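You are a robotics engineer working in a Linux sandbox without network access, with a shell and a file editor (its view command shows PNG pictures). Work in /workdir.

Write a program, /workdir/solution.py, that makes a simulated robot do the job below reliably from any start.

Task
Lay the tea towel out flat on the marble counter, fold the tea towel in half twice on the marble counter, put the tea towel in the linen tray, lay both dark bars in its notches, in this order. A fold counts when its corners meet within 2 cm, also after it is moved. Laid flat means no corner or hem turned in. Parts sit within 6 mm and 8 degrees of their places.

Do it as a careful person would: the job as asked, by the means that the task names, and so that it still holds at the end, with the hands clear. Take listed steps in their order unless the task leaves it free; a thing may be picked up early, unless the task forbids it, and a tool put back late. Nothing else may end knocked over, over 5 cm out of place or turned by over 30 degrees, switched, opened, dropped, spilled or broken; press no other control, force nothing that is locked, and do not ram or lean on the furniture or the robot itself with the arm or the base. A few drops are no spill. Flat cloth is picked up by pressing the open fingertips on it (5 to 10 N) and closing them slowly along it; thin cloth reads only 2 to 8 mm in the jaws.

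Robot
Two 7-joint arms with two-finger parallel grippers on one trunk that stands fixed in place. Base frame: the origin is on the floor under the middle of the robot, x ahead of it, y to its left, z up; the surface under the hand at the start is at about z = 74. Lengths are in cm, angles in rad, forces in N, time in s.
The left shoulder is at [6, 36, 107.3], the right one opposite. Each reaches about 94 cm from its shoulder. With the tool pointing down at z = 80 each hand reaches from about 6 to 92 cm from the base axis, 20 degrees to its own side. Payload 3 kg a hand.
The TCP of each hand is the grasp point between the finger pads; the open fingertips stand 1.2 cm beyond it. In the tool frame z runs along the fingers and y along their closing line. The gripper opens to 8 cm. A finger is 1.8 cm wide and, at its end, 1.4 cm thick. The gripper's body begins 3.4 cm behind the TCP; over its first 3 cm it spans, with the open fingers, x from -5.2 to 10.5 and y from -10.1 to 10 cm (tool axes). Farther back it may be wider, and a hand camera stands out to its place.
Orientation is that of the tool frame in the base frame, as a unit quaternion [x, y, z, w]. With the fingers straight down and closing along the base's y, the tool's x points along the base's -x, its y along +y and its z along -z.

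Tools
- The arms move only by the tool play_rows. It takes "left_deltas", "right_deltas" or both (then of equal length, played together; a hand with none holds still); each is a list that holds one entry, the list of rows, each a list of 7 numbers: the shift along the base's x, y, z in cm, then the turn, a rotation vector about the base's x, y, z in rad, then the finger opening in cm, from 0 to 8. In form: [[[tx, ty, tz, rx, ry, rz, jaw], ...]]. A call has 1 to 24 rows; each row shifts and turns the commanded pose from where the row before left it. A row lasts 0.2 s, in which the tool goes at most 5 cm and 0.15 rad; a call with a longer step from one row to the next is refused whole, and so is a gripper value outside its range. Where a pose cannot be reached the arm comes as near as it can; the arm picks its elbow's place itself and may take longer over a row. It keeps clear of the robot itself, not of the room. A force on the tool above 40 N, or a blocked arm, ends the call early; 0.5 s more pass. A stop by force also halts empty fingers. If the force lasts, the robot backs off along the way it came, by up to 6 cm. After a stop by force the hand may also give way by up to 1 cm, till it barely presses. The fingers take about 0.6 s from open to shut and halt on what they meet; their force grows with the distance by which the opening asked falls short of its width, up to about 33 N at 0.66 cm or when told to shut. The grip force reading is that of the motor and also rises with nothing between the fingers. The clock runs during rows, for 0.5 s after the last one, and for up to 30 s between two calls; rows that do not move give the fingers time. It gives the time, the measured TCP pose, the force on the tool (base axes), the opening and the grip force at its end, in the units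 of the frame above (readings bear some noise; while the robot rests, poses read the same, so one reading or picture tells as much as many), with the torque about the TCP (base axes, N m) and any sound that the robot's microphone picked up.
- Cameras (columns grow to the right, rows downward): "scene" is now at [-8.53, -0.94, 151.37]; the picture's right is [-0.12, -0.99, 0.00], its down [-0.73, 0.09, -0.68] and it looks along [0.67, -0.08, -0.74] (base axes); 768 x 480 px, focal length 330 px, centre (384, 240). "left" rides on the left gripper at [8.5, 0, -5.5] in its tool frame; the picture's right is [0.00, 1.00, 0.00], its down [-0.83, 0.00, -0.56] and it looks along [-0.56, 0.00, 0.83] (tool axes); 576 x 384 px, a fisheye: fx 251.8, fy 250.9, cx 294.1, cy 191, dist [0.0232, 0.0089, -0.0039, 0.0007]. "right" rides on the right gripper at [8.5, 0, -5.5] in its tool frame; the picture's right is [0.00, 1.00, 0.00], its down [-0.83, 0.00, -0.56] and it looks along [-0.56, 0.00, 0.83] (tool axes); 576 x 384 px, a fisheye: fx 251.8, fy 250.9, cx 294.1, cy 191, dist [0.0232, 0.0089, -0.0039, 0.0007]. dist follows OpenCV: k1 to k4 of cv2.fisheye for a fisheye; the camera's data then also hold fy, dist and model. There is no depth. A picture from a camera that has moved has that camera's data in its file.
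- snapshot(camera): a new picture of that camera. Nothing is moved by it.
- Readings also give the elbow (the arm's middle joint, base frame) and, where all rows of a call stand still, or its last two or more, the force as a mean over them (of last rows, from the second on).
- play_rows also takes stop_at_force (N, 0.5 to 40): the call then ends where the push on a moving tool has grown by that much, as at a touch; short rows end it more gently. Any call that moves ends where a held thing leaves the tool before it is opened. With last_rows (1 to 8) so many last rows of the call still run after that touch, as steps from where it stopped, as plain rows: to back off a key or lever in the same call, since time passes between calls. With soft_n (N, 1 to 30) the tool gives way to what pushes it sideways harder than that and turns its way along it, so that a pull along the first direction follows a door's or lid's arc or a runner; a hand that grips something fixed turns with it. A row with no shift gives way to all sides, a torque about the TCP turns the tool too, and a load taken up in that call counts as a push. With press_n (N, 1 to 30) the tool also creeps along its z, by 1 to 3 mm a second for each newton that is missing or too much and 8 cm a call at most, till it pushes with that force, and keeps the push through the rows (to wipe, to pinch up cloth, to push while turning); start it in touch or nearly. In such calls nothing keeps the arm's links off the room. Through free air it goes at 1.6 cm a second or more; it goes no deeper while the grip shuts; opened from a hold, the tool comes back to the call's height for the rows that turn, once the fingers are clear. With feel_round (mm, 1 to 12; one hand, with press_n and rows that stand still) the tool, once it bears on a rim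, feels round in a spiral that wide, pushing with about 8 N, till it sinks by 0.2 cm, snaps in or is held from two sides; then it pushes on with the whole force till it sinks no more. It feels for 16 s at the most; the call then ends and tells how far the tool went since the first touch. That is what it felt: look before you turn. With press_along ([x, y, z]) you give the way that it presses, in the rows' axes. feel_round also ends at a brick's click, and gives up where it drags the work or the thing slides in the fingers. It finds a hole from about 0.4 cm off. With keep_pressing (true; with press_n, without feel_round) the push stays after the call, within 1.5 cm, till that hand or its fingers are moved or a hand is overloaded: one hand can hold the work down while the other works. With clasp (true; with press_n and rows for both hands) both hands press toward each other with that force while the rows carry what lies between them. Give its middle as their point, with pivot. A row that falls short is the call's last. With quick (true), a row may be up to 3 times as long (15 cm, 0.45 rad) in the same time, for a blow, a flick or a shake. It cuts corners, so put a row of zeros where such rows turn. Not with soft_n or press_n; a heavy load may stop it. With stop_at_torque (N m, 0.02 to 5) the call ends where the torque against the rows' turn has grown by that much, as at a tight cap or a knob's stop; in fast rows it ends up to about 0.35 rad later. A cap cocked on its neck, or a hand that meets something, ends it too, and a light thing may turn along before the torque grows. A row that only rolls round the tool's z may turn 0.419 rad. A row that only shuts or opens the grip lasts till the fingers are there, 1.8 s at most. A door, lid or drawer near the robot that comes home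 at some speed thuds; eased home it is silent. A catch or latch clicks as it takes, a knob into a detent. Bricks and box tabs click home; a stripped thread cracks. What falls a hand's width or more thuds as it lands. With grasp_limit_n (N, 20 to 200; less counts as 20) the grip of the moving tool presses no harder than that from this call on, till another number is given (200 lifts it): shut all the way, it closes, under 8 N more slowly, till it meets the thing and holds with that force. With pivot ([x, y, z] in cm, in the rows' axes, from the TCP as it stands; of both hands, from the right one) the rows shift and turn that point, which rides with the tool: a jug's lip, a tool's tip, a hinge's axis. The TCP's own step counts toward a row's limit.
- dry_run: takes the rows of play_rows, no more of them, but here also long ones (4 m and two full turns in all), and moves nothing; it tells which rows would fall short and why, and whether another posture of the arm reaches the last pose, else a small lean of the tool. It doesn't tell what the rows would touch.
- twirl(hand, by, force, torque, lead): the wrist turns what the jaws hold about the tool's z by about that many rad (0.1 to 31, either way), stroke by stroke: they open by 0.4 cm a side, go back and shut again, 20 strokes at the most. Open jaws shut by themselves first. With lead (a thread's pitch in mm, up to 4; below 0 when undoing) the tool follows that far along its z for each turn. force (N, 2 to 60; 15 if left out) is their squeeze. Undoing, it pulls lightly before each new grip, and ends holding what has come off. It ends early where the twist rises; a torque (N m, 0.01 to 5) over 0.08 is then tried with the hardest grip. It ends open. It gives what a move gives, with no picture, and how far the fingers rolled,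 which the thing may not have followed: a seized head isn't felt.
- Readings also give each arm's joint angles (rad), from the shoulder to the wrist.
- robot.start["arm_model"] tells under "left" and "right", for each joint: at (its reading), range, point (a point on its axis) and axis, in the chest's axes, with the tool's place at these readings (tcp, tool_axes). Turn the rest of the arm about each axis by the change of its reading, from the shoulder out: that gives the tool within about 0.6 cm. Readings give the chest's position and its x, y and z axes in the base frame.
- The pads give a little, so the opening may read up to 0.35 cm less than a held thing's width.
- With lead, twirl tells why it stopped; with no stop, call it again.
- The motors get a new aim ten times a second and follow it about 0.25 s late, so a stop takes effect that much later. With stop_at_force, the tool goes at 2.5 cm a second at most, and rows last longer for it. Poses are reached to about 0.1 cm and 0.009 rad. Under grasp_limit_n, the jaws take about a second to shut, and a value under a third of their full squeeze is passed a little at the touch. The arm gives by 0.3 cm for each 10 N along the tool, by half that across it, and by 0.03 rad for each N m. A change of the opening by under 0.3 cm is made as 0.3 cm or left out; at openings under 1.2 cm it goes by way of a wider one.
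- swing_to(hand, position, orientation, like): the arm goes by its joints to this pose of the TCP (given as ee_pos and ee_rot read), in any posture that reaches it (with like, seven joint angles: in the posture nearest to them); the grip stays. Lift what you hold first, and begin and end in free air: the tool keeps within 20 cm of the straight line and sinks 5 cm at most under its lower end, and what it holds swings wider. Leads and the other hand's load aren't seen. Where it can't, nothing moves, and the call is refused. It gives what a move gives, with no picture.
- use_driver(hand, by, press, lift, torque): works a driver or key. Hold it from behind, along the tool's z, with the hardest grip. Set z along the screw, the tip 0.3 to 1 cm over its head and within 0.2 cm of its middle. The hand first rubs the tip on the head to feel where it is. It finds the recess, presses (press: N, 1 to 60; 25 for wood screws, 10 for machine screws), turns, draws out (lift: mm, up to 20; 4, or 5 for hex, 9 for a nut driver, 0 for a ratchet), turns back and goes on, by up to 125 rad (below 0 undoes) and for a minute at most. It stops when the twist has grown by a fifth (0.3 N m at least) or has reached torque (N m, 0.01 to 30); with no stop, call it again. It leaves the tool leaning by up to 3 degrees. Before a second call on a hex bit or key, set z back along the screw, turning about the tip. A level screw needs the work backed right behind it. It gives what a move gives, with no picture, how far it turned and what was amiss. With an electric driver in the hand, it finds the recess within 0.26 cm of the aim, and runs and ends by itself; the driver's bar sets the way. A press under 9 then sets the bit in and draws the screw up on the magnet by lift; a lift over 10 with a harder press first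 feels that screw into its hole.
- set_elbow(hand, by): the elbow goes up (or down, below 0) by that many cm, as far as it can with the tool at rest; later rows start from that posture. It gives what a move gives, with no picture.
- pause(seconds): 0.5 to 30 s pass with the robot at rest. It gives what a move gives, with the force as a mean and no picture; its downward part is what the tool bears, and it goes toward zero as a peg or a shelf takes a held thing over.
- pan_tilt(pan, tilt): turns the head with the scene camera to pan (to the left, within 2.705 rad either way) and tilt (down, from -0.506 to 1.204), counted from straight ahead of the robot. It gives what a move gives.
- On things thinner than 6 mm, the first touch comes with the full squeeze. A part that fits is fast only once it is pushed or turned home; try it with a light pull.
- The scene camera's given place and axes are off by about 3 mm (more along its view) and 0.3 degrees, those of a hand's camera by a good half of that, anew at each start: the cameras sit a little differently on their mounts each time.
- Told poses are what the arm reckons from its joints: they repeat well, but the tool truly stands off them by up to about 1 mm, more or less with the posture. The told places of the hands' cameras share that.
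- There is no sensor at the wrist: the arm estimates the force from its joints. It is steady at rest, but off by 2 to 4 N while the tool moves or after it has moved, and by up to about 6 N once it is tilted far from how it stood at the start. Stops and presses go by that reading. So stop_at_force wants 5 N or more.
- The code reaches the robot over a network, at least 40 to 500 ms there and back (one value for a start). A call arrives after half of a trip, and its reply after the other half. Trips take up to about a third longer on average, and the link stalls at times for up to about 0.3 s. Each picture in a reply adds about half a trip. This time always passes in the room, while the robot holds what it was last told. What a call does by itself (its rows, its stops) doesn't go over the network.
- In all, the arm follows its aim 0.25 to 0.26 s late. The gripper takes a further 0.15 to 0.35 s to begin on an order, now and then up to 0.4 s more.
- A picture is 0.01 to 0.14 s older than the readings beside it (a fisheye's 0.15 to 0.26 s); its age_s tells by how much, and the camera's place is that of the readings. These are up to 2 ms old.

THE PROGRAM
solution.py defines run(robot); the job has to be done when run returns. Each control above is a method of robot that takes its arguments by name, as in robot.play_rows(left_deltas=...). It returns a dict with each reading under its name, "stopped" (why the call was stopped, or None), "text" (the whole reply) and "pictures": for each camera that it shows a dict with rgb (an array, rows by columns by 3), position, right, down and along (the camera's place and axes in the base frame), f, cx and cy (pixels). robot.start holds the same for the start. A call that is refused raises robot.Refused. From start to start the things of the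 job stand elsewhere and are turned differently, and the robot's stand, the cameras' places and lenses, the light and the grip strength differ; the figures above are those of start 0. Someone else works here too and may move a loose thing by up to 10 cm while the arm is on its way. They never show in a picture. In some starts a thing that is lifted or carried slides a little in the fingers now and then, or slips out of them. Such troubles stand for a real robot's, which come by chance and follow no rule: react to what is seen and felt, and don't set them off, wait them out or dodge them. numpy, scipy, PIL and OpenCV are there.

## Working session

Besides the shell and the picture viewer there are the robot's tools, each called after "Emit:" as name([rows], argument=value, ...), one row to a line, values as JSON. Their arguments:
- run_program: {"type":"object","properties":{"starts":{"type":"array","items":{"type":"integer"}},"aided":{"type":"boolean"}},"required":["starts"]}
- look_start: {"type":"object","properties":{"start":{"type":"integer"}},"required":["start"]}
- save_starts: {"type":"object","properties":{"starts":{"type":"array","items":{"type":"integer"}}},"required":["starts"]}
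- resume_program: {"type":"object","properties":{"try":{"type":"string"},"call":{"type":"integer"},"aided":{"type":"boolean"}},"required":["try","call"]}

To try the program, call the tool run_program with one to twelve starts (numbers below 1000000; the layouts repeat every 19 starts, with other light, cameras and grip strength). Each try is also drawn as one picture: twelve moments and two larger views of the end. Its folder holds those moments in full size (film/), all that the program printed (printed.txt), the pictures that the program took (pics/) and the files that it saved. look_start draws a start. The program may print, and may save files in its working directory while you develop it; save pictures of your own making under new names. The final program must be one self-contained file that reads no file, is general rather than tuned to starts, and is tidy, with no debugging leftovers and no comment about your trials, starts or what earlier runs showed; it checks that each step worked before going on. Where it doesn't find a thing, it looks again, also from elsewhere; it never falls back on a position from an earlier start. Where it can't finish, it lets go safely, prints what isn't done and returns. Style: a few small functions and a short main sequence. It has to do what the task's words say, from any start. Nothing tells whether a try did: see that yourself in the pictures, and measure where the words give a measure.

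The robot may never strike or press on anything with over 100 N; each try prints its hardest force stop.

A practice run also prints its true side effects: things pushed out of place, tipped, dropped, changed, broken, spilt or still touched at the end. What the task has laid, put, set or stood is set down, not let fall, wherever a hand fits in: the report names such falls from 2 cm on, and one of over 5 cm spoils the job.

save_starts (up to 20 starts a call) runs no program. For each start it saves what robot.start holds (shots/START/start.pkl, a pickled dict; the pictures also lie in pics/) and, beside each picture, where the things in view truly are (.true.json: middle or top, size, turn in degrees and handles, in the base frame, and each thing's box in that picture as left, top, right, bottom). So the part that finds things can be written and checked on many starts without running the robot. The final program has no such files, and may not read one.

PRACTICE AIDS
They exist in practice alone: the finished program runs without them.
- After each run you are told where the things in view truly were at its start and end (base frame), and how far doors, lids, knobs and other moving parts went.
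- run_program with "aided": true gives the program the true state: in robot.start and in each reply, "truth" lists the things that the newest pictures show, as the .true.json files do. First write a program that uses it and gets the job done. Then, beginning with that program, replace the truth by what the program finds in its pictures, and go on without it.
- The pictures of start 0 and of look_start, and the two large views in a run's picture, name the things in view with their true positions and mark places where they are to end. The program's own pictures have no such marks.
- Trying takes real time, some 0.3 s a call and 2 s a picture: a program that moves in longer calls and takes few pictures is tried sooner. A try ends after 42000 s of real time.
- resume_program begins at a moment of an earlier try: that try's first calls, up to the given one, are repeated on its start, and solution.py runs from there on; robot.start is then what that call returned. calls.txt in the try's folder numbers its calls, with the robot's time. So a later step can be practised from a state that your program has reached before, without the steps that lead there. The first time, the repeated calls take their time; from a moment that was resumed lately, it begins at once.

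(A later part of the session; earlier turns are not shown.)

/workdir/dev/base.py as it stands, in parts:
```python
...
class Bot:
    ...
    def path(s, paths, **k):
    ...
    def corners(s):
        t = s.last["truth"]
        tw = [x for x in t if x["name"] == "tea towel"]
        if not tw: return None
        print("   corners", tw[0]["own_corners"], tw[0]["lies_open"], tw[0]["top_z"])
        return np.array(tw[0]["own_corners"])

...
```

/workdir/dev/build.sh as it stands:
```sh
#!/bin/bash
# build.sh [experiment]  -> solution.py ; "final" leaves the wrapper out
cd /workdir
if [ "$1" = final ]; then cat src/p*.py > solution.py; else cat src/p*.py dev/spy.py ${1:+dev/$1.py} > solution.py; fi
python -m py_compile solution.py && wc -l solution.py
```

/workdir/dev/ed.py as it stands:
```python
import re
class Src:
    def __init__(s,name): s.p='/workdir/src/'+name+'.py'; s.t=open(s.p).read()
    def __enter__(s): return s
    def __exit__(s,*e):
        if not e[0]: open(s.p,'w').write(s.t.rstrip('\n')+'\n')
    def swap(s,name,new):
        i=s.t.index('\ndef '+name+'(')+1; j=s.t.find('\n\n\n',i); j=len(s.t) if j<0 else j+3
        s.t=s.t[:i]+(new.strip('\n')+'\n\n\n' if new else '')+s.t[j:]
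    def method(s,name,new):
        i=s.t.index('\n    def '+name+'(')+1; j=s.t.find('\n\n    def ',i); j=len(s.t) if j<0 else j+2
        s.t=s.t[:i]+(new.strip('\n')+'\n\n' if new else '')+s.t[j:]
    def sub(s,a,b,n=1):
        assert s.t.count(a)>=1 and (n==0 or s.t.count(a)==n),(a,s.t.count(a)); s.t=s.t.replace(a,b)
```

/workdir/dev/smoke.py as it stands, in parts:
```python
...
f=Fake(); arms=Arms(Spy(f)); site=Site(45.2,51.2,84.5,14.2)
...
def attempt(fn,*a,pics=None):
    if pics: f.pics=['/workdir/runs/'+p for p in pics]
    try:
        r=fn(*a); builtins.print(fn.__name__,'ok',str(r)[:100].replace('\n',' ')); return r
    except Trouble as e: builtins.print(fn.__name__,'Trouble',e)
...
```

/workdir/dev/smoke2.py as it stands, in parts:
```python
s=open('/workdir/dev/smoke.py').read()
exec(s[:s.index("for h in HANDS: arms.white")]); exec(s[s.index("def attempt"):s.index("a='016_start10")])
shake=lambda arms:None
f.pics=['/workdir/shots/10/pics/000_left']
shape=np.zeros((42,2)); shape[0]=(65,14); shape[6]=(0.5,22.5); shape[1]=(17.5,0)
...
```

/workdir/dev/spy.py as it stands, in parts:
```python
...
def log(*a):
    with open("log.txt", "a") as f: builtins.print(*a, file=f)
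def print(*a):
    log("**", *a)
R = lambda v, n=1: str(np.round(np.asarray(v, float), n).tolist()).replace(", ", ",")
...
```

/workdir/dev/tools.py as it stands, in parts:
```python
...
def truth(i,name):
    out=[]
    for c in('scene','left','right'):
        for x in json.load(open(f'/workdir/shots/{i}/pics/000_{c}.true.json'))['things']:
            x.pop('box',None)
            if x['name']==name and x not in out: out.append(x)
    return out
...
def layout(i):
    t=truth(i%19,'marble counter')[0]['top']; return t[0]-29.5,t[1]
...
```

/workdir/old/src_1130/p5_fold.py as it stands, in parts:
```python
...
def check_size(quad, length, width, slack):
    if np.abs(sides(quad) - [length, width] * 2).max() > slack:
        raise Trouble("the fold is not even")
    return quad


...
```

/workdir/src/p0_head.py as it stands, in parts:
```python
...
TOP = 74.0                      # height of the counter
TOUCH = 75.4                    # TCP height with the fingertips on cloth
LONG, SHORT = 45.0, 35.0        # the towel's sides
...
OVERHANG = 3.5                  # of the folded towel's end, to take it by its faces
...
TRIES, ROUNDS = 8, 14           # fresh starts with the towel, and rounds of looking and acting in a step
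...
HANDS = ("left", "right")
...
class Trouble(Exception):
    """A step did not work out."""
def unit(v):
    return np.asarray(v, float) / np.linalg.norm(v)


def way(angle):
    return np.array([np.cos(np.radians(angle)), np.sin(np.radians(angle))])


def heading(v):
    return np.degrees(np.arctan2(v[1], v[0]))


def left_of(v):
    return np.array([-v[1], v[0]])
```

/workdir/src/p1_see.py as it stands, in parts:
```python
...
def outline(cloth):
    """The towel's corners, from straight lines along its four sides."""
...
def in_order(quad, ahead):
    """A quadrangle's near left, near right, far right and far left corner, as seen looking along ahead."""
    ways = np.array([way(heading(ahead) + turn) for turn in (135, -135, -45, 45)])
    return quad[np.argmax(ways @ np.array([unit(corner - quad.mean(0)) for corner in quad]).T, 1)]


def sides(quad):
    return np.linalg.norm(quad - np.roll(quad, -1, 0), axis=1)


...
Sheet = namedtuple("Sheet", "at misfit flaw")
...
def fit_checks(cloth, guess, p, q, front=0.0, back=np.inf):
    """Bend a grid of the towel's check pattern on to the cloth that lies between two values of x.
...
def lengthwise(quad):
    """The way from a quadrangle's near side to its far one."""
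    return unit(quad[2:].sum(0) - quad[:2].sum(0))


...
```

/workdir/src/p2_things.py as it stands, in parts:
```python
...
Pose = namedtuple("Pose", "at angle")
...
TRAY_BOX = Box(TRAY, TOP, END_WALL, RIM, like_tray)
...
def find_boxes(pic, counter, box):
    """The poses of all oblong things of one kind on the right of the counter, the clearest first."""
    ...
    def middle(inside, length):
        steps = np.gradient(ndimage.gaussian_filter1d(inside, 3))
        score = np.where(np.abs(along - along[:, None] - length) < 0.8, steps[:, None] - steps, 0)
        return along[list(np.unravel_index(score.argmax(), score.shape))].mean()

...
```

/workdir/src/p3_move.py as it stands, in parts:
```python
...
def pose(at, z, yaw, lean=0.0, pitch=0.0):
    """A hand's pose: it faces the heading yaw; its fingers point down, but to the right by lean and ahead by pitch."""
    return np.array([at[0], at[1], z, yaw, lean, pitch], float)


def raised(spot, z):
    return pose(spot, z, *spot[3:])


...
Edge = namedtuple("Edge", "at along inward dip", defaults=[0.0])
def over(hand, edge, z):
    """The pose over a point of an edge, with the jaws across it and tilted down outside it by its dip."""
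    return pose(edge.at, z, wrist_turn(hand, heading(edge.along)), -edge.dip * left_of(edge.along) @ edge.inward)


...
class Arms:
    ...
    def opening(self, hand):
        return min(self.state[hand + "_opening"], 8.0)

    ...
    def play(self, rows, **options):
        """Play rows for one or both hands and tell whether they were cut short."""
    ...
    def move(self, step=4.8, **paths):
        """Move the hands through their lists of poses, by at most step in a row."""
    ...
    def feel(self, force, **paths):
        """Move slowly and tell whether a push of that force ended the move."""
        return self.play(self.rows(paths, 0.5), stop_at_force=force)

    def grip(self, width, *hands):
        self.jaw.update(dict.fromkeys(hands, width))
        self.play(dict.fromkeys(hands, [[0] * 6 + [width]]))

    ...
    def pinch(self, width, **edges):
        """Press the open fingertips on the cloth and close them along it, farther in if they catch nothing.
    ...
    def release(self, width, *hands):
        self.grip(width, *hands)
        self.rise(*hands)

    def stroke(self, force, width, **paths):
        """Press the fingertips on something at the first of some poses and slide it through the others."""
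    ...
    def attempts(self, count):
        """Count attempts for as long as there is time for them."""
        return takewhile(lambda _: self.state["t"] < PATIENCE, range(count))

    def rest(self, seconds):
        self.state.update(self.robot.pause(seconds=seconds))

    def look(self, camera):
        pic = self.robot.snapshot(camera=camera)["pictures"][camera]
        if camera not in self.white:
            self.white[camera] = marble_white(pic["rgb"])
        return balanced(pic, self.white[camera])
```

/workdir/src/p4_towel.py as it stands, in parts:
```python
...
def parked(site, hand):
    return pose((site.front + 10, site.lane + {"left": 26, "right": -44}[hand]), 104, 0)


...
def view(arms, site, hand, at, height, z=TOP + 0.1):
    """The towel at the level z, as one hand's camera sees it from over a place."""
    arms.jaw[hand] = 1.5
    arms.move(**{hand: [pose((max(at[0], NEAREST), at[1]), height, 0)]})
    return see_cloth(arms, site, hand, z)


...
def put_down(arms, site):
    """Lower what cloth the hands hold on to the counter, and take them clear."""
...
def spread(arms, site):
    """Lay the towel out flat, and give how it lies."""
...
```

```bash
cd /workdir; grep -h '^\*\*' runs/055_*/log.txt | cut -c1-260; grep -h STOP runs/055_*/log.txt | head
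```

```text
** (65.4, 21) 90 30 0 span 10 got 11.3 t: 14.0 left_ee_pos: [65.49, 24.73, 99.99] left_ee_rot: [0.702, 0.712, -0.011, 0.01] left_force: [3.2, 13.3, 1.0] left_moment: [-1.01, 0.59, 0.02] left_opening: 0.0 left_grip_force: 24.0 left_joint an
** (65.4, 21) 90 30 20 span 10 got 10.0 t: 26.5 left_ee_pos: [65.51, 24.03, 100.02] left_ee_rot: [0.698, 0.695, -0.122, 0.118] left_force: [1.2, -0.8, 0.3] left_moment: [0.25, -0.09, -0.14] left_opening: 0.0 left_grip_force: 24.3 left_joint
** (65.4, 21) 90 45 10 span 10 got 10.0 t: 37.5 left_ee_pos: [65.41, 24.02, 99.95] left_ee_rot: [0.704, 0.705, -0.06, 0.061] left_force: [0.5, -1.8, 1.8] left_moment: [0.27, 0.11, 0.08] left_opening: 0.0 left_grip_force: 24.5 left_joint ang
** (46.4, 21) 90 45 20 span 10 got 10.0 t: 50.4 left_ee_pos: [46.4, 24.06, 97.02] left_ee_rot: [0.696, 0.697, -0.123, 0.123] left_force: [1.1, -0.6, 0.8] left_moment: [0.12, 0.22, 0.01] left_opening: 0.0 left_grip_force: 24.2 left_joint ang
** (65.4, 21) 45 45 20 span 10 got 10.0 t: 65.8 left_ee_pos: [67.5, 23.05, 99.85] left_ee_rot: [0.91, 0.379, -0.158, 0.066] left_force: [0.1, -2.0, 1.3] left_moment: [0.32, 0.16, 0.04] left_opening: 0.0 left_grip_force: 24.1 left_joint angl
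** (58.4, 21) 0 65.0 0 span 10 got 9.9 t: 80.1 left_ee_pos: [61.34, 21.03, 87.99] left_ee_rot: [1.0, -0.001, 0.0, 0.001] left_force: [-0.3, -0.8, 0.3] left_moment: [0.33, -0.07, 0.04] left_opening: 0.0 left_grip_force: 23.7 left_joint angl
** (58.4, 21) 0 65.0 12 span 10 got 10.0 t: 90.3 left_ee_pos: [61.42, 21.01, 87.95] left_ee_rot: [0.995, -0.002, -0.101, -0.005] left_force: [-0.1, -0.9, 0.5] left_moment: [0.23, -0.01, 0.13] left_opening: 0.0 left_grip_force: 23.6 left_join
** (55.5, 8) 90 30 0 span 10 got 11.1 t: 11.9 left_ee_pos: [55.6, 11.53, 100.02] left_ee_rot: [0.705, 0.709, -0.014, 0.01] left_force: [-1.6, 15.4, 0.6] left_moment: [-1.42, -0.09, -0.08] left_opening: 0.0 left_grip_force: 19.5 left_joint
** (55.5, 8) 90 30 20 span 10 got 9.9 t: 25.1 left_ee_pos: [55.46, 10.94, 100.03] left_ee_rot: [0.695, 0.698, -0.122, 0.119] left_force: [-2.1, 0.2, 0.5] left_moment: [-0.01, -0.27, 0.08] left_opening: 0.0 left_grip_force: 18.5 left_joint
** (55.5, 8) 90 45 10 span 10 got 9.9 t: 34.7 left_ee_pos: [55.54, 10.94, 99.98] left_ee_rot: [0.703, 0.705, -0.064, 0.064] left_force: [-1.8, 0.4, 0.1] left_moment: [-0.01, -0.14, 0.09] left_opening: 0.0 left_grip_force: 18.4 left_joint 
** (36.5, 8) 90 45 20 span 10 got 10.0 t: 45.7 left_ee_pos: [36.49, 11.03, 96.94] left_ee_rot: [0.696, 0.696, -0.123, 0.123] left_force: [-2.2, -1.1, 0.2] left_moment: [0.1, -0.28, 0.11] left_opening: 0.0 left_grip_force: 18.5 left_joint a
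** (55.5, 8) 45 45 20 span 10 got 10.0 t: 58.9 left_ee_pos: [57.65, 10.14, 100.03] left_ee_rot: [0.91, 0.375, -0.161, 0.067] left_force: [-1.6, 0.1, 0.2] left_moment: [-0.06, -0.11, 0.03] left_opening: 0.0 left_grip_force: 18.4 left_joint 
** (48.5, 8) 0 65.0 0 span 10 got 10.0 t: 70.2 left_ee_pos: [51.52, 7.96, 88.02] left_ee_rot: [1.0, 0.001, 0.001, 0.0] left_force: [-1.4, -0.6, -0.3] left_moment: [0.03, -0.09, 0.08] left_opening: 0.0 left_grip_force: 19.1 left_joint angle
** (48.5, 8) 0 65.0 12 span 10 got 9.8 t: 79.3 left_ee_pos: [51.41, 8.01, 88.01] left_ee_rot: [0.994, 0.002, -0.107, 0.002] left_force: [-1.3, -0.6, -0.8] left_moment: [0.09, -0.04, 0.05] left_opening: 0.0 left_grip_force: 18.8 left_joint 
** (45.5, 8) 90 30 0 span 10 got 11.2 t: 10.9 left_ee_pos: [45.63, 11.63, 100.02] left_ee_rot: [0.706, 0.708, -0.014, 0.011] left_force: [2.1, 19.5, 0.5] left_moment: [-1.73, -0.08, -0.2] left_opening: 0.0 left_grip_force: 31.5 left_joint
** (45.5, 8) 90 30 20 span 10 got 9.9 t: 19.4 left_ee_pos: [45.46, 10.92, 100.0] left_ee_rot: [0.697, 0.695, -0.125, 0.125] left_force: [0.4, 2.1, -0.2] left_moment: [-0.34, -0.01, 0.0] left_opening: 0.0 left_grip_force: 32.0 left_joint a
** (45.5, 8) 90 45 10 span 10 got 9.9 t: 31.0 left_ee_pos: [45.5, 11.0, 100.0] left_ee_rot: [0.705, 0.703, -0.064, 0.063] left_force: [-0.3, 0.3, 0.2] left_moment: [-0.09, -0.27, 0.05] left_opening: 0.0 left_grip_force: 32.2 left_joint an
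** (26.5, 8) 90 45 20 span 10 got 10.6 t: 41.2 left_ee_pos: [26.56, 11.24, 97.08] left_ee_rot: [0.689, 0.715, -0.115, -0.034] left_force: [2.5, 15.1, 0.1] left_moment: [-1.58, 0.34, 0.16] left_opening: 0.0 left_grip_force: 31.9 left_joint 
** (45.5, 8) 45 45 20 span 10 got 10.0 t: 53.4 left_ee_pos: [47.67, 10.08, 100.01] left_ee_rot: [0.909, 0.378, -0.162, 0.067] left_force: [1.2, 0.7, -0.5] left_moment: [-0.31, -0.01, 0.08] left_opening: 0.0 left_grip_force: 32.0 left_joint
** (38.5, 8) 0 37.10000000000001 0 span 10 got 10.0 t: 63.6 left_ee_pos: [41.41, 7.96, 87.92] left_ee_rot: [1.0, -0.001, 0.0, 0.0] left_force: [2.8, 0.6, -1.9] left_moment: [-0.28, -0.09, -0.02] left_opening: 0.0 left_grip_force: 31.8 left_joint angles
** (38.5, 8) 0 37.10000000000001 12 span 10 got 10.0 t: 72.1 left_ee_pos: [41.48, 7.94, 88.03] left_ee_rot: [0.995, -0.004, -0.104, 0.001] left_force: [1.8, 1.1, -1.3] left_moment: [-0.21, 0.07, 0.04] left_opening: 0.0 left_grip_force: 31.6 left_joint a
```

View /workdir/runs/055_start3/film.png

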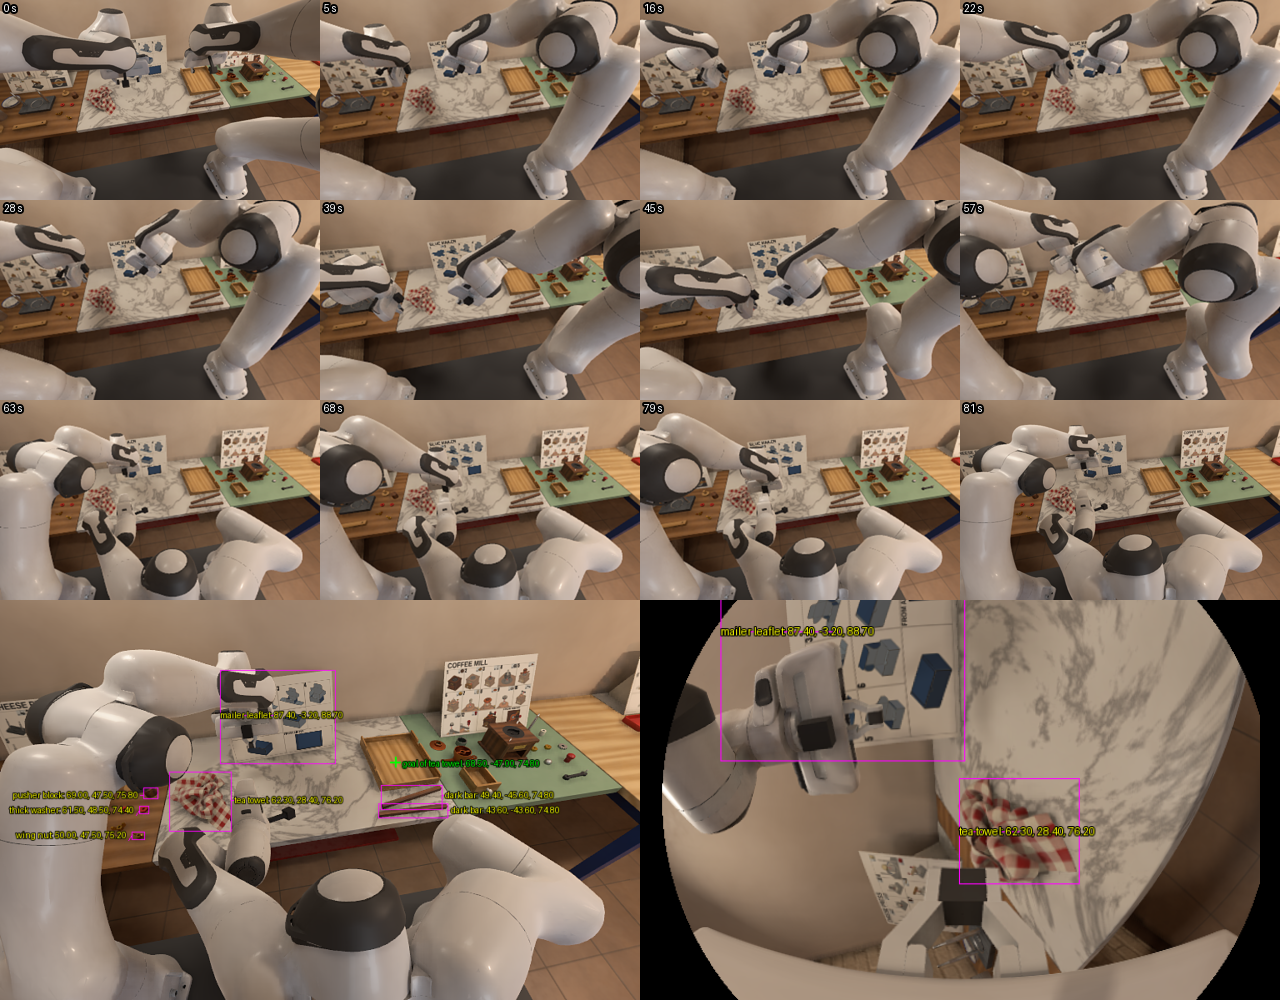

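```bash
cd /workdir; python - <<'EOF'
import sys,glob,re;sys.path.insert(0,'dev')
from tools import *
e=[]
for d in sorted(glob.glob('runs/0[45]*_start*')):
    if not os.path.exists(d+'/log.txt'): continue
    for l in open(d+'/log.txt'):
        if l.startswith('   survey'):
            s=eval(l.split()[1]); st=int(d.split('start')[1]); F,cy=layout(st); e.append((st%19,round(s[0]-F,2)))
e=np.array(e); print(len(e),e[:,1].mean(),e[:,1].std(),np.sort(e[:,1])[[0,1,2,-3,-2,-1]])
print(truth(0,'marble counter'))
a=cv2.imread('shots/15/pics/000_scene.png'); b=cv2.imread('shots/15/pics/000_right.png'); c=cv2.imread('shots/13/pics/000_scene.png')
cv2.imwrite('v/a.png',np.vstack([cv2.resize(a[200:420,100:660],None,fx=2,fy=2),cv2.resize(c[200:420,100:660],None,fx=2,fy=2)]))
EOF
```

```text
98 -0.13571428571428573 0.19652594988853722 [-0.5 -0.5 -0.5  0.3  0.3  0.4]
[{'name': 'marble counter', 'top': [75.0, -9.0, 74.0], 'size': [101.0, 59.0], 'yaw': 90.0}]
```

View /workdir/v/a.png

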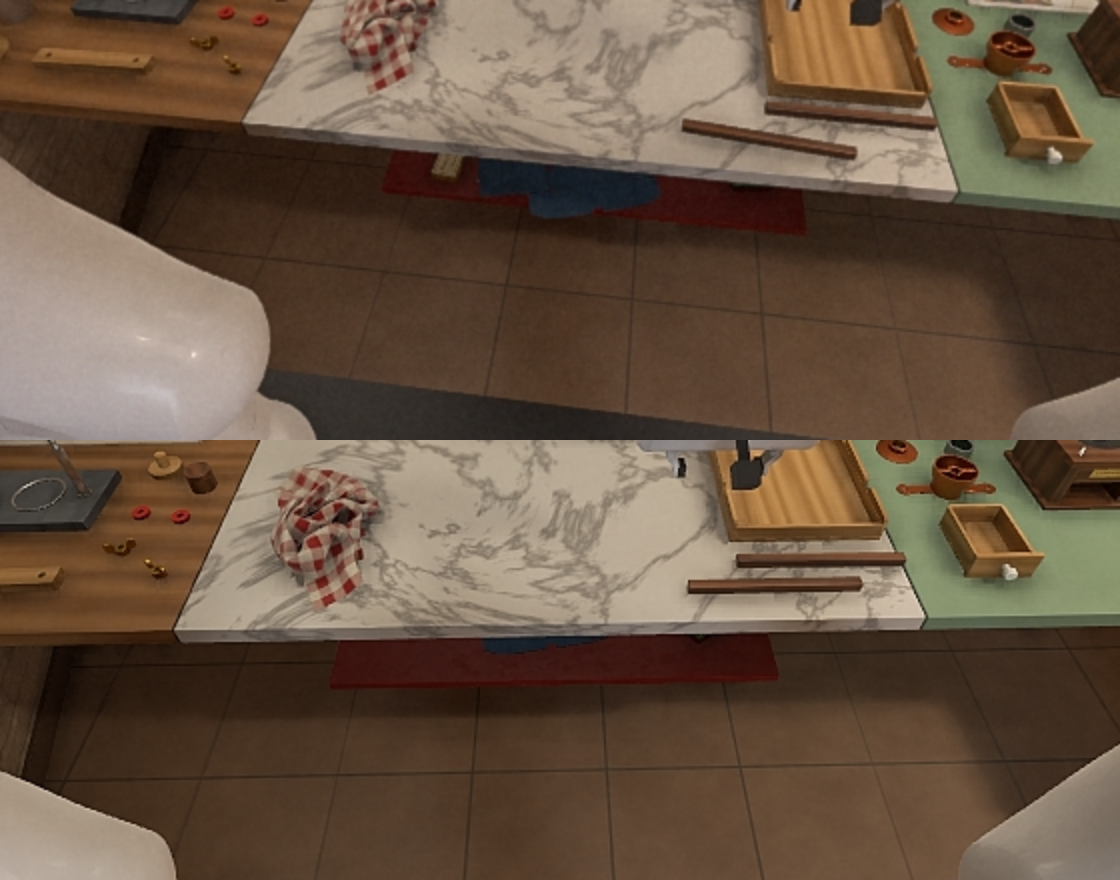

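```bash
cd /workdir; cp -r src old/src_055; cat > /tmp/new5.py <<'EOF'


# ---------------------------------------------------------------- folding

STRIP, PACK = (LONG, SHORT / 2), (SHORT / 2, LONG / 2)  # width and depth of the towel, folded once and twice


def lay_doubled(arms, site, size, hands):
    """Lay the towel down as it hangs doubled from the hands, with its open side to the robot.

    Its hems come up over the counter's edge, which keeps their corners from turning under.
    hands gives their paths through points (x, z, tilt).
    """
    edge, high = site.front, TOP + size[1] - 2
    x = min(edge + size[1] + 3, site.back - 9.5)
    arms.move(step=3, **hands((edge - 4, high + 4.5, 0)))
    arms.rest(1)
    arms.move(step=2.5, **hands((edge - 4, high, 0), (edge + 3, high, 0), (edge + 10, high - 2.5, 10),
                                (x - 6, 81, 25), (x - 3.5, 77.7, 25), (x, 77.6, 25)))


def see_folded(arms, site, size, y, slack, hand="left", x=None, z=TOP + 0.5):
    """A plan of the folded towel and its corners."""
    cloth = view(arms, site, hand, (x or site.front + 12, y), z + 20 + size[0] / 5, z)
    return cloth, check_size(in_order(outline(cloth), way(0)), *size, slack)


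def fold_once(arms, site, sheet):
    """Lift the towel by the middles of its short hems and lay it down doubled; give its corners."""
    edges = {}
    for hand, side in zip(HANDS, (1, -1)):
        at, behind = sheet.at([side * (LONG / 2 - 2.5)] * 2, [0, 4])
        edges[hand] = Edge(at, -side * left_of(unit(behind - at)), np.zeros(2))
    arms.jaw.update(left=4.8, right=4.8)
    arms.move(**{hand: [over(hand, edge, 92)] for hand, edge in edges.items()})
    arms.pinch(4.8, **edges)
    left, right = arms.at("left"), arms.at("right")
    hands = lambda *points: abreast(site.lane, np.linalg.norm(left - right), *points)
    arms.move(step=3, **hands(((left[0] + right[0]) / 2, 94, 0)))
    lay_doubled(arms, site, STRIP, hands)
    arms.release(6, *HANDS)
    arms.move(right=[parked(site, "right")])
    return see_folded(arms, site, STRIP, site.lane, (2.5, 1.5))[1]


def slide_to_edge(arms, site, quad, size, y, **grips):
    """Slide the folded towel till its near side stands out over the counter's edge, the hands so far off its middle.

    The result holds the middles of its near and its far side.
    """
    goal, depth = np.array([site.front - OVERHANG, y]), sides(quad)[1::2].mean()
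    for _ in range(4):
        far, inward = quad[2:].mean(0), left_of(unit(quad[2] - quad[3]))
        near = far - depth * lengthwise(quad)
        if abs(near[0] - goal[0]) < 0.45 and abs(heading(inward)) < 4:
            return near, far
        arms.stroke(8, 8, **{hand: [pose(near + 11 * inward + aside * left_of(inward), TOUCH, heading(inward)),
                                    pose(goal + (11, aside), TOUCH, 0)] for hand, aside in grips.items()})
        arms.move(right=[parked(site, "right")])
        quad = see_folded(arms, site, size, y, (3, 6), x=site.front + 9)[1]
    raise Trouble("the towel does not slide to the edge")


def scoop_pose(site, y, back, down, width, farthest):
    """The pose with the lower fingertip so far back and down from the counter's edge, and the upper one over its top.

    The hand lies as flat as the trunk lets it when that fingertip is farthest back.
    """
    lean = np.clip(3.5 * (site.front - farthest - 18), 25, 65)
    fingers, upward = way(lean - 90), way(lean)
    tip = np.array([site.front - back, TOP - min(down, max(width * upward[1] - 2.1, 0.3))])
    x, z = tip - 1.2 * fingers + width / 2 * upward
    return pose((x, y), z, 90, lean)


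def clamp(arms, site, y, layers):
    """Scoop the overhanging side up with the right hand's lower finger and grip it by its faces; give the hand's lean."""
    scoop = np.array([(0.6, 4.4, 8), (0.6, 3.3, 7), (1.0, 2.3, 6), (1.5, 1.3, 5), (1.7, 0.5, 4),
                      (1.2, 0.3, 3.4), (0.6, 0.2, 2.8), (0.6, 0, 2), (0.6, -0.1, 1.4)])
    entry, path = scoop_pose(site, y, 4.5, 4.4, 8, 4.5), [scoop_pose(site, y, *row, 1.7) for row in scoop]
    arms.jaw["right"] = 8
    arms.move(left=[parked(site, "left")] * 2, right=[pose((site.front + 8, y), 94, 90), raised(entry, 82)])
    arms.move(step=2, right=[entry, path[0]])
    arms.play({"right": np.c_[np.diff(path, axis=0)[:, :3], np.zeros((8, 3)), scoop[1:, 2]]})
    arms.grip(0, "right")
    if arms.opening("right") < 0.1 * layers - 0.03:
        arms.grip(4, "right")
        arms.move(step=2, right=[raised(entry, 82)])
        raise Trouble("the grip missed a layer")
    return path[0][4]


def side_by_side(middle, z, turn, span, lean, tilt=0.0):
    """Poses of the hands close together on a line with the heading turn, the left one pinching and the right one clamping."""
    reach = span / 2 * way(turn)
    return pose(middle + reach, z, turn - 180, tilt, 12), pose(middle - reach, z, turn + 90, lean, 0.6 * tilt)


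def fold_again(arms, site, strip):
    """Lift the strip by both ends of its middle line, turn it and lay it down doubled; give its corners."""
    near, far = slide_to_edge(arms, site, strip, STRIP, site.lane, left=14, right=-14)
    lean = clamp(arms, site, near[1], 2)
    crease = Edge(far - 2 * unit(far - near), way(180), np.zeros(2))
    arms.move(left=[over("left", crease, 100)])
    arms.pinch(4.8, left=crease)
    left, right = arms.at("left")[:2], arms.at("right")[:2]
    span, y = np.linalg.norm(left - right) - 0.5, site.lane - 9
    paths = lambda *spots: dict(zip(HANDS, zip(*spots)))
    lifts = ((1, 81, 0, lean - 10), (5, 101, 0, 35))
    arms.move(step=2.5, **paths(*[side_by_side((left + right) / 2 + (x, 0), z, turn, span, lean) for x, z, turn, lean in lifts],
                                *[side_by_side(np.array([site.front + 9, y]), 101, turn, span, 35) for turn in (22, 45, 68, 90)]))
    lay_doubled(arms, site, PACK, lambda *points: paths(*[side_by_side(np.array([x, y]), z, 90, span, 35 - 0.4 * tilt, tilt)
                                                           for x, z, tilt in points]))
    arms.jaw.update(left=6, right=3)
    arms.play({hand: [[0] * 6 + [arms.jaw[hand]]] for hand in HANDS})
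    x = arms.at("right")[0]
    arms.move(step=2, **paths(side_by_side(np.array([x, y - 2]), 79.5, 90, span + 4, 25, 25),
                              side_by_side(np.array([x - 3, y - 2]), 90, 90, span + 14, 10)))
    arms.move(right=[parked(site, "right")])
    cloth, quad = see_folded(arms, site, PACK, y, (2.5, 3.5))
    top = fit_pack(cloth, quad)
    log("   pack", R(top.at(LONG / 2, SHORT / 2) - quad[1]), R(top.at(LONG / 2, 0) - quad[0]))
    return quad


# ---------------------------------------------------------------- into the tray

def see_tray(arms, site, looks=0):
    """The tray's pose and the picture that shows it, from other places after many looks."""
    arms.jaw["right"] = 8
    for x, y in np.roll([(11, -86), (11, -78), (11, -94), (20, -86)], -max(looks - 4, 0), 0):
        arms.move(right=[pose((site.front + x, site.left + y), 106, 0)])
        pic = arms.look("right")
        for tray in find_boxes(pic, site, TRAY_BOX):
            return tray, pic
    raise Trouble("the tray does not show")


def put_in_tray(arms, site, pack):
    """Lift the folded towel by its open end, lower it into the far end of the tray and lay it down toward the robot."""
    y = slide_to_edge(arms, site, pack, PACK, site.lane - 9, left=0)[0][1] - 1.5
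    tray, _ = see_tray(arms, site)
    lean = clamp(arms, site, y, 4)
    arms.move(step=2.5, right=[pose((site.front + x, y), z, 90, tip) for x, z, tip in ((0, 81, lean - 10), (5, 93, 20), (14, 104, 0))])
    at = lambda x, z, lean=0: pose(tray.at + (x - LONG / 4) * way(tray.angle) + (0, -1.5), z, tray.angle + 90, lean)
    arms.move(step=3, right=[at(24, 102)])
    arms.rest(1)
    arms.move(step=2, right=[at(23.5, 96.5), at(21, 94), at(14, 88.5), at(8.5, 82.5), at(5.5, 80.3, 16)])
    arms.feel(10, right=[at(4, 78.4, 20)])
    arms.release(4, "right")


def check_stowed(arms, site):
    """Make sure that the towel lies neatly folded in the tray."""
    tray, _ = see_tray(arms, site)
    cloth, quad = see_folded(arms, site, PACK, tray.at[1], 2.5, "right", tray.at[0] - 2, TOP + 1.5)
    if np.linalg.norm(quad.mean(0) - tray.at) > 3.5 or fit_pack(cloth, quad).misfit > 0.09:
        raise Trouble("the towel does not lie neatly in the tray")


def stow_towel(arms, site):
    """Spread the towel, fold it twice and put it in the tray, starting over where a step goes wrong."""
    for _ in arms.attempts(TRIES):
        try:
            sheet = spread(arms, site)
            strip = fold_once(arms, site, sheet)
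            pack = fold_again(arms, site, strip)
            put_in_tray(arms, site, pack)
            return check_stowed(arms, site)
        except Trouble as trouble:
            print("Starting over with the towel:", trouble)
            put_down(arms, site)
    raise Trouble("the towel is not folded and in the tray, and no bar is laid")
EOF
cp /tmp/new5.py src/p5_fold.py; cat > /tmp/e3.py <<'EOF'
import sys; sys.path.insert(0,'dev')
from ed import Src
with Src('p1_see') as s:
    s.swap('fit_pack','''
def fit_pack(cloth, quad):
    """The pattern of the twice folded towel's top layer, with p and q toward its near right corner."""
    ways = -np.array([lengthwise(quad), left_of(lengthwise(quad))])
    return fit_checks(cloth, [quad.mean(0) - (LONG / 4, SHORT / 4) @ ways, *ways], *np.mgrid[2:21.7:0.4, 2:16.5:0.4])
''')
with Src('p4_towel') as s:
    s.swap('abreast','''
def abreast(y, span, *points):
    """Paths for both hands, facing each other, through points (x, z) or (x, z, tilt of the fingers toward the robot)."""
    return {hand: [pose((x, y + side * span / 2), z, -90 * side, side * sum(tilt)) for x, z, *tilt in points]
            for hand, side in zip(HANDS, (1, -1))}
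''')
    s.sub("(x, 113, 10), (x, 110.5, 10)","(x, 113, -10), (x, 110.5, -10)")
    s.sub("(x - 8, 105.5, 10)","(x - 8, 105.5, -10)")
EOF
python /tmp/e3.py; dev/build.sh f6; sed -n '1,40p' dev/smoke.py | cut -c1-220
```

```text
1326 solution.py
import sys;sys.path.insert(0,'/workdir/dev')
from tools import *
os.chdir('/tmp'); 
if os.path.exists('log.txt'): os.remove('log.txt')
exec(open('/workdir/solution.py').read())
class Fake:
    class Refused(Exception): pass
    def __init__(s):
        s.start=pickle.load(open('/workdir/shots/10/start.pkl','rb')); s.st={k:v for k,v in s.start.items() if k!='pictures'}; s.pics=[]; s.hold=0.5; s.t=0
    def play_rows(s,**k):
        n=set()
        for h in HANDS:
            if h+'_deltas' in k:
                rows=np.array(k[h+'_deltas'][0]); n.add(len(rows)); assert 1<=len(rows)<=24 and rows.shape[1]==7
                assert np.linalg.norm(rows[:,:3],axis=1).max()<=5 and np.linalg.norm(rows[:,3:6],axis=1).max()<=.15 and 0<=rows[:,6].min()<=rows[:,6].max()<=8
                s.st[h+'_ee_pos']=(np.array(s.st[h+'_ee_pos'])+rows[:,:3].sum(0)).tolist(); r=Rotation.from_quat(s.st[h+'_ee_rot'])
                for x in rows: r=Rotation.from_rotvec(x[3:6])*r
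                s.st[h+'_ee_rot']=r.as_quat().tolist(); s.st[h+'_opening']=max(rows[-1,6],s.hold)
        assert len(n)==1; s.t+=.2*n.pop()+.5
        return {**s.st,'stopped':None,'t':s.t}
    def pause(s,seconds): return {**s.st,'stopped':None}
    def snapshot(s,camera):
        p=s.pics.pop(0) if len(s.pics)>1 else s.pics[0]
        return {'pictures':{camera:load(p)}}
f=Fake(); arms=Arms(Spy(f)); site=Site(45.2,51.2,84.5,14.2)
for h in HANDS: arms.white[h]=marble_white(load(glob.glob(f'/workdir/runs/016_start10/pics/00[45]_{h}.png')[0])['rgb'])
def attempt(fn,*a,pics=None):
    if pics: f.pics=['/workdir/runs/'+p for p in pics]
    try:
        r=fn(*a); builtins.print(fn.__name__,'ok',str(r)[:100].replace('\n',' ')); return r
    except Trouble as e: builtins.print(fn.__name__,'Trouble',e)
a='016_start10/pics/'
attempt(survey,arms,pics=[a+'001_scene',a+'004_left',a+'005_right'])
cl=attempt(overview,arms,site,pics=[a+'009_left'])
attempt(spread_by_corner,arms,site,cl,pics=[a+'011_left',a+'035_right'])
attempt(shake_out,arms,site,pics=[a+'009_left'])
attempt(draw_in,arms,site,'left',Corner(np.array([45.,30]),way(-90),way(0),0))
attempt(lay_diagonal,arms,site); attempt(pinch_mate,arms,site,pics=[a+'035_right'])
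for k in range(4): attempt(lay_flat,arms,site)
for p in ('099_left',):
```

```bash
cd /workdir; cat > dev/smoke3.py <<'EOF'
s=open('/workdir/dev/smoke.py').read()
exec(s[:s.index("for h in HANDS: arms.white")]); exec(s[s.index("def attempt"):s.index("a='016_start10")])
f.pics=['/workdir/shots/10/pics/000_left']
shape=np.zeros((42,2)); shape[0]=(65,14); shape[6]=(0.5,22.5); shape[1]=(17.5,0)
sh=Sheet(lambda p,q:(np.polynomial.legendre.legvander2d(np.divide(p,22.5),np.divide(q,17.5),(6,5))@shape).squeeze(),.05,.2)
def box(size,x,y): return np.array([[x,y+size[0]/2],[x,y-size[0]/2],[x+size[1],y-size[0]/2],[x+size[1],y+size[0]/2]])
real=see_folded
def see_folded(arms,site,size,y,slack,hand='left',x=None,z=74.5):
    return view(arms,site,hand,(x or site.front+12,y),100,z), box(size,site.front-3.5 if x else site.front+3,y)
st=attempt(fold_once,arms,site,sh); pk=attempt(fold_again,arms,site,st)
see_tray=lambda *a:(Pose(np.array([73.,-37]),0),None)
attempt(put_in_tray,arms,site,pk); attempt(check_stowed,arms,site); attempt(real,arms,site,PACK,10,2)
attempt(lay_flat,arms,site); attempt(put_down,arms,site)
EOF
timeout 500 python dev/smoke3.py 2>&1 | tail -12; grep fold_again /tmp/log.txt | cut -c1-150
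```

```text
fold_once ok [[48.2 36.7]  [48.2 -8.3]  [65.7 -8.3]  [65.7 36.7]]
fold_again ok [[48.2  13.95]  [48.2  -3.55]  [70.7  -3.55]  [70.7  13.95]]
put_in_tray ok None
check_stowed Trouble the towel does not lie neatly in the tray
see_folded Trouble the towel is out of shape
lay_flat ok None
put_down ok None
15 [26] attempt>fold_again>slide_to_edge>stroke>move L[59.2,28.2,88.0] F[0,0,0] o8.0 R[59.2,0.2,88.0] F[0,0,0] o8.0
16 [27] attempt>fold_again>slide_to_edge>stroke>touch_down>move L[59.2,28.2,80.5] F[0,0,0] o8.0 R[59.2,0.2,80.5] F[0,0,0] o8.0
17 [30] attempt>fold_again>slide_to_edge>stroke>touch_down>feel L[59.2,28.2,76.2] F[0,0,0] o8.0 R[59.2,0.2,76.2] F[0,0,0] o8.0
18 [33] attempt>fold_again>slide_to_edge>stroke>press L[52.7,28.2,76.2] F[0,0,0] o8.0 R[52.7,0.2,76.2] F[0,0,0] o8.0
19 [34] attempt>fold_again>slide_to_edge>stroke>rise>move L[52.7,28.2,88.0] F[0,0,0] o8.0 R[52.7,0.2,88.0] F[0,0,0] o8.0
20 [37] attempt>fold_again>slide_to_edge>move R[55.2,-29.8,104.0] F[0,0,0] o8.0
21 [38] attempt>fold_again>slide_to_edge>view>move L[54.2,14.2,100.0] F[0,0,0] o1.5
22 [0] attempt>fold_again>slide_to_edge>view>see_cloth>look left
23 [42] attempt>fold_again>clamp>move L[55.2,40.2,104.0] F[0,0,0] o1.5 R[41.3,14.2,82.0] F[0,0,0] o8.0
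24 [44] attempt>fold_again>clamp>move R[45.2,14.2,73.7] F[0,0,0] o8.0
25 [46] attempt>fold_again>clamp R[43.8,14.2,75.2] F[0,0,0] o1.4
26 [47] attempt>fold_again>clamp>grip R[43.8,14.2,75.2] F[0,0,0] o0.5
27 [52] attempt>fold_again>move L[57.2,14.2,100.0] F[0,0,0] o1.5
28 [53] attempt>fold_again>pinch>touch_down>move L[57.2,14.2,80.5] F[0,0,0] o4.8
29 [56] attempt>fold_again>pinch>touch_down>feel L[57.2,14.2,76.2] F[0,0,0] o4.8
30 [58] attempt>fold_again>pinch>press L[57.2,14.2,76.2] F[0,0,0] o1.4
31 [59] attempt>fold_again>pinch>grip L[57.2,14.2,76.2] F[0,0,0] o0.5
32 [64] attempt>fold_again>move L[55.8,11.3,101.0] F[0,0,0] o0.5 R[52.6,-0.9,101.0] F[0,0,0] o0.5
33 [65] attempt>fold_again>move L[54.2,11.6,101.0] F[0,0,0] o0.5 R[54.2,-1.2,101.0] F[0,0,0] o0.5
34 [67] attempt>fold_again>lay_doubled>move L[41.2,11.6,99.0] F[0,0,0] o0.5 R[41.2,-1.2,99.0] F[0,0,0] o0.5
35 [0] attempt>fold_again>lay_doubled>rest
36 [71] attempt>fold_again>lay_doubled>move L[70.7,11.6,77.6] F[0,0,0] o0.5 R[70.7,-1.2,77.6] F[0,0,0] o0.5
37 [71] attempt>fold_again L[70.7,11.6,77.6] F[0,0,0] o6.0 R[70.7,-1.2,77.6] F[0,0,0] o3.0
38 [74] attempt>fold_again>move L[67.7,16.6,90.0] F[0,0,0] o6.0 R[67.7,-10.2,90.0] F[0,0,0] o3.0
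39 [79] attempt>fold_again>move R[55.2,-29.8,104.0] F[0,0,0] o3.0
40 [81] attempt>fold_again>view>move L[57.2,5.2,100.0] F[0,0,0] o1.5
41 [0] attempt>fold_again>view>see_cloth>look left
```

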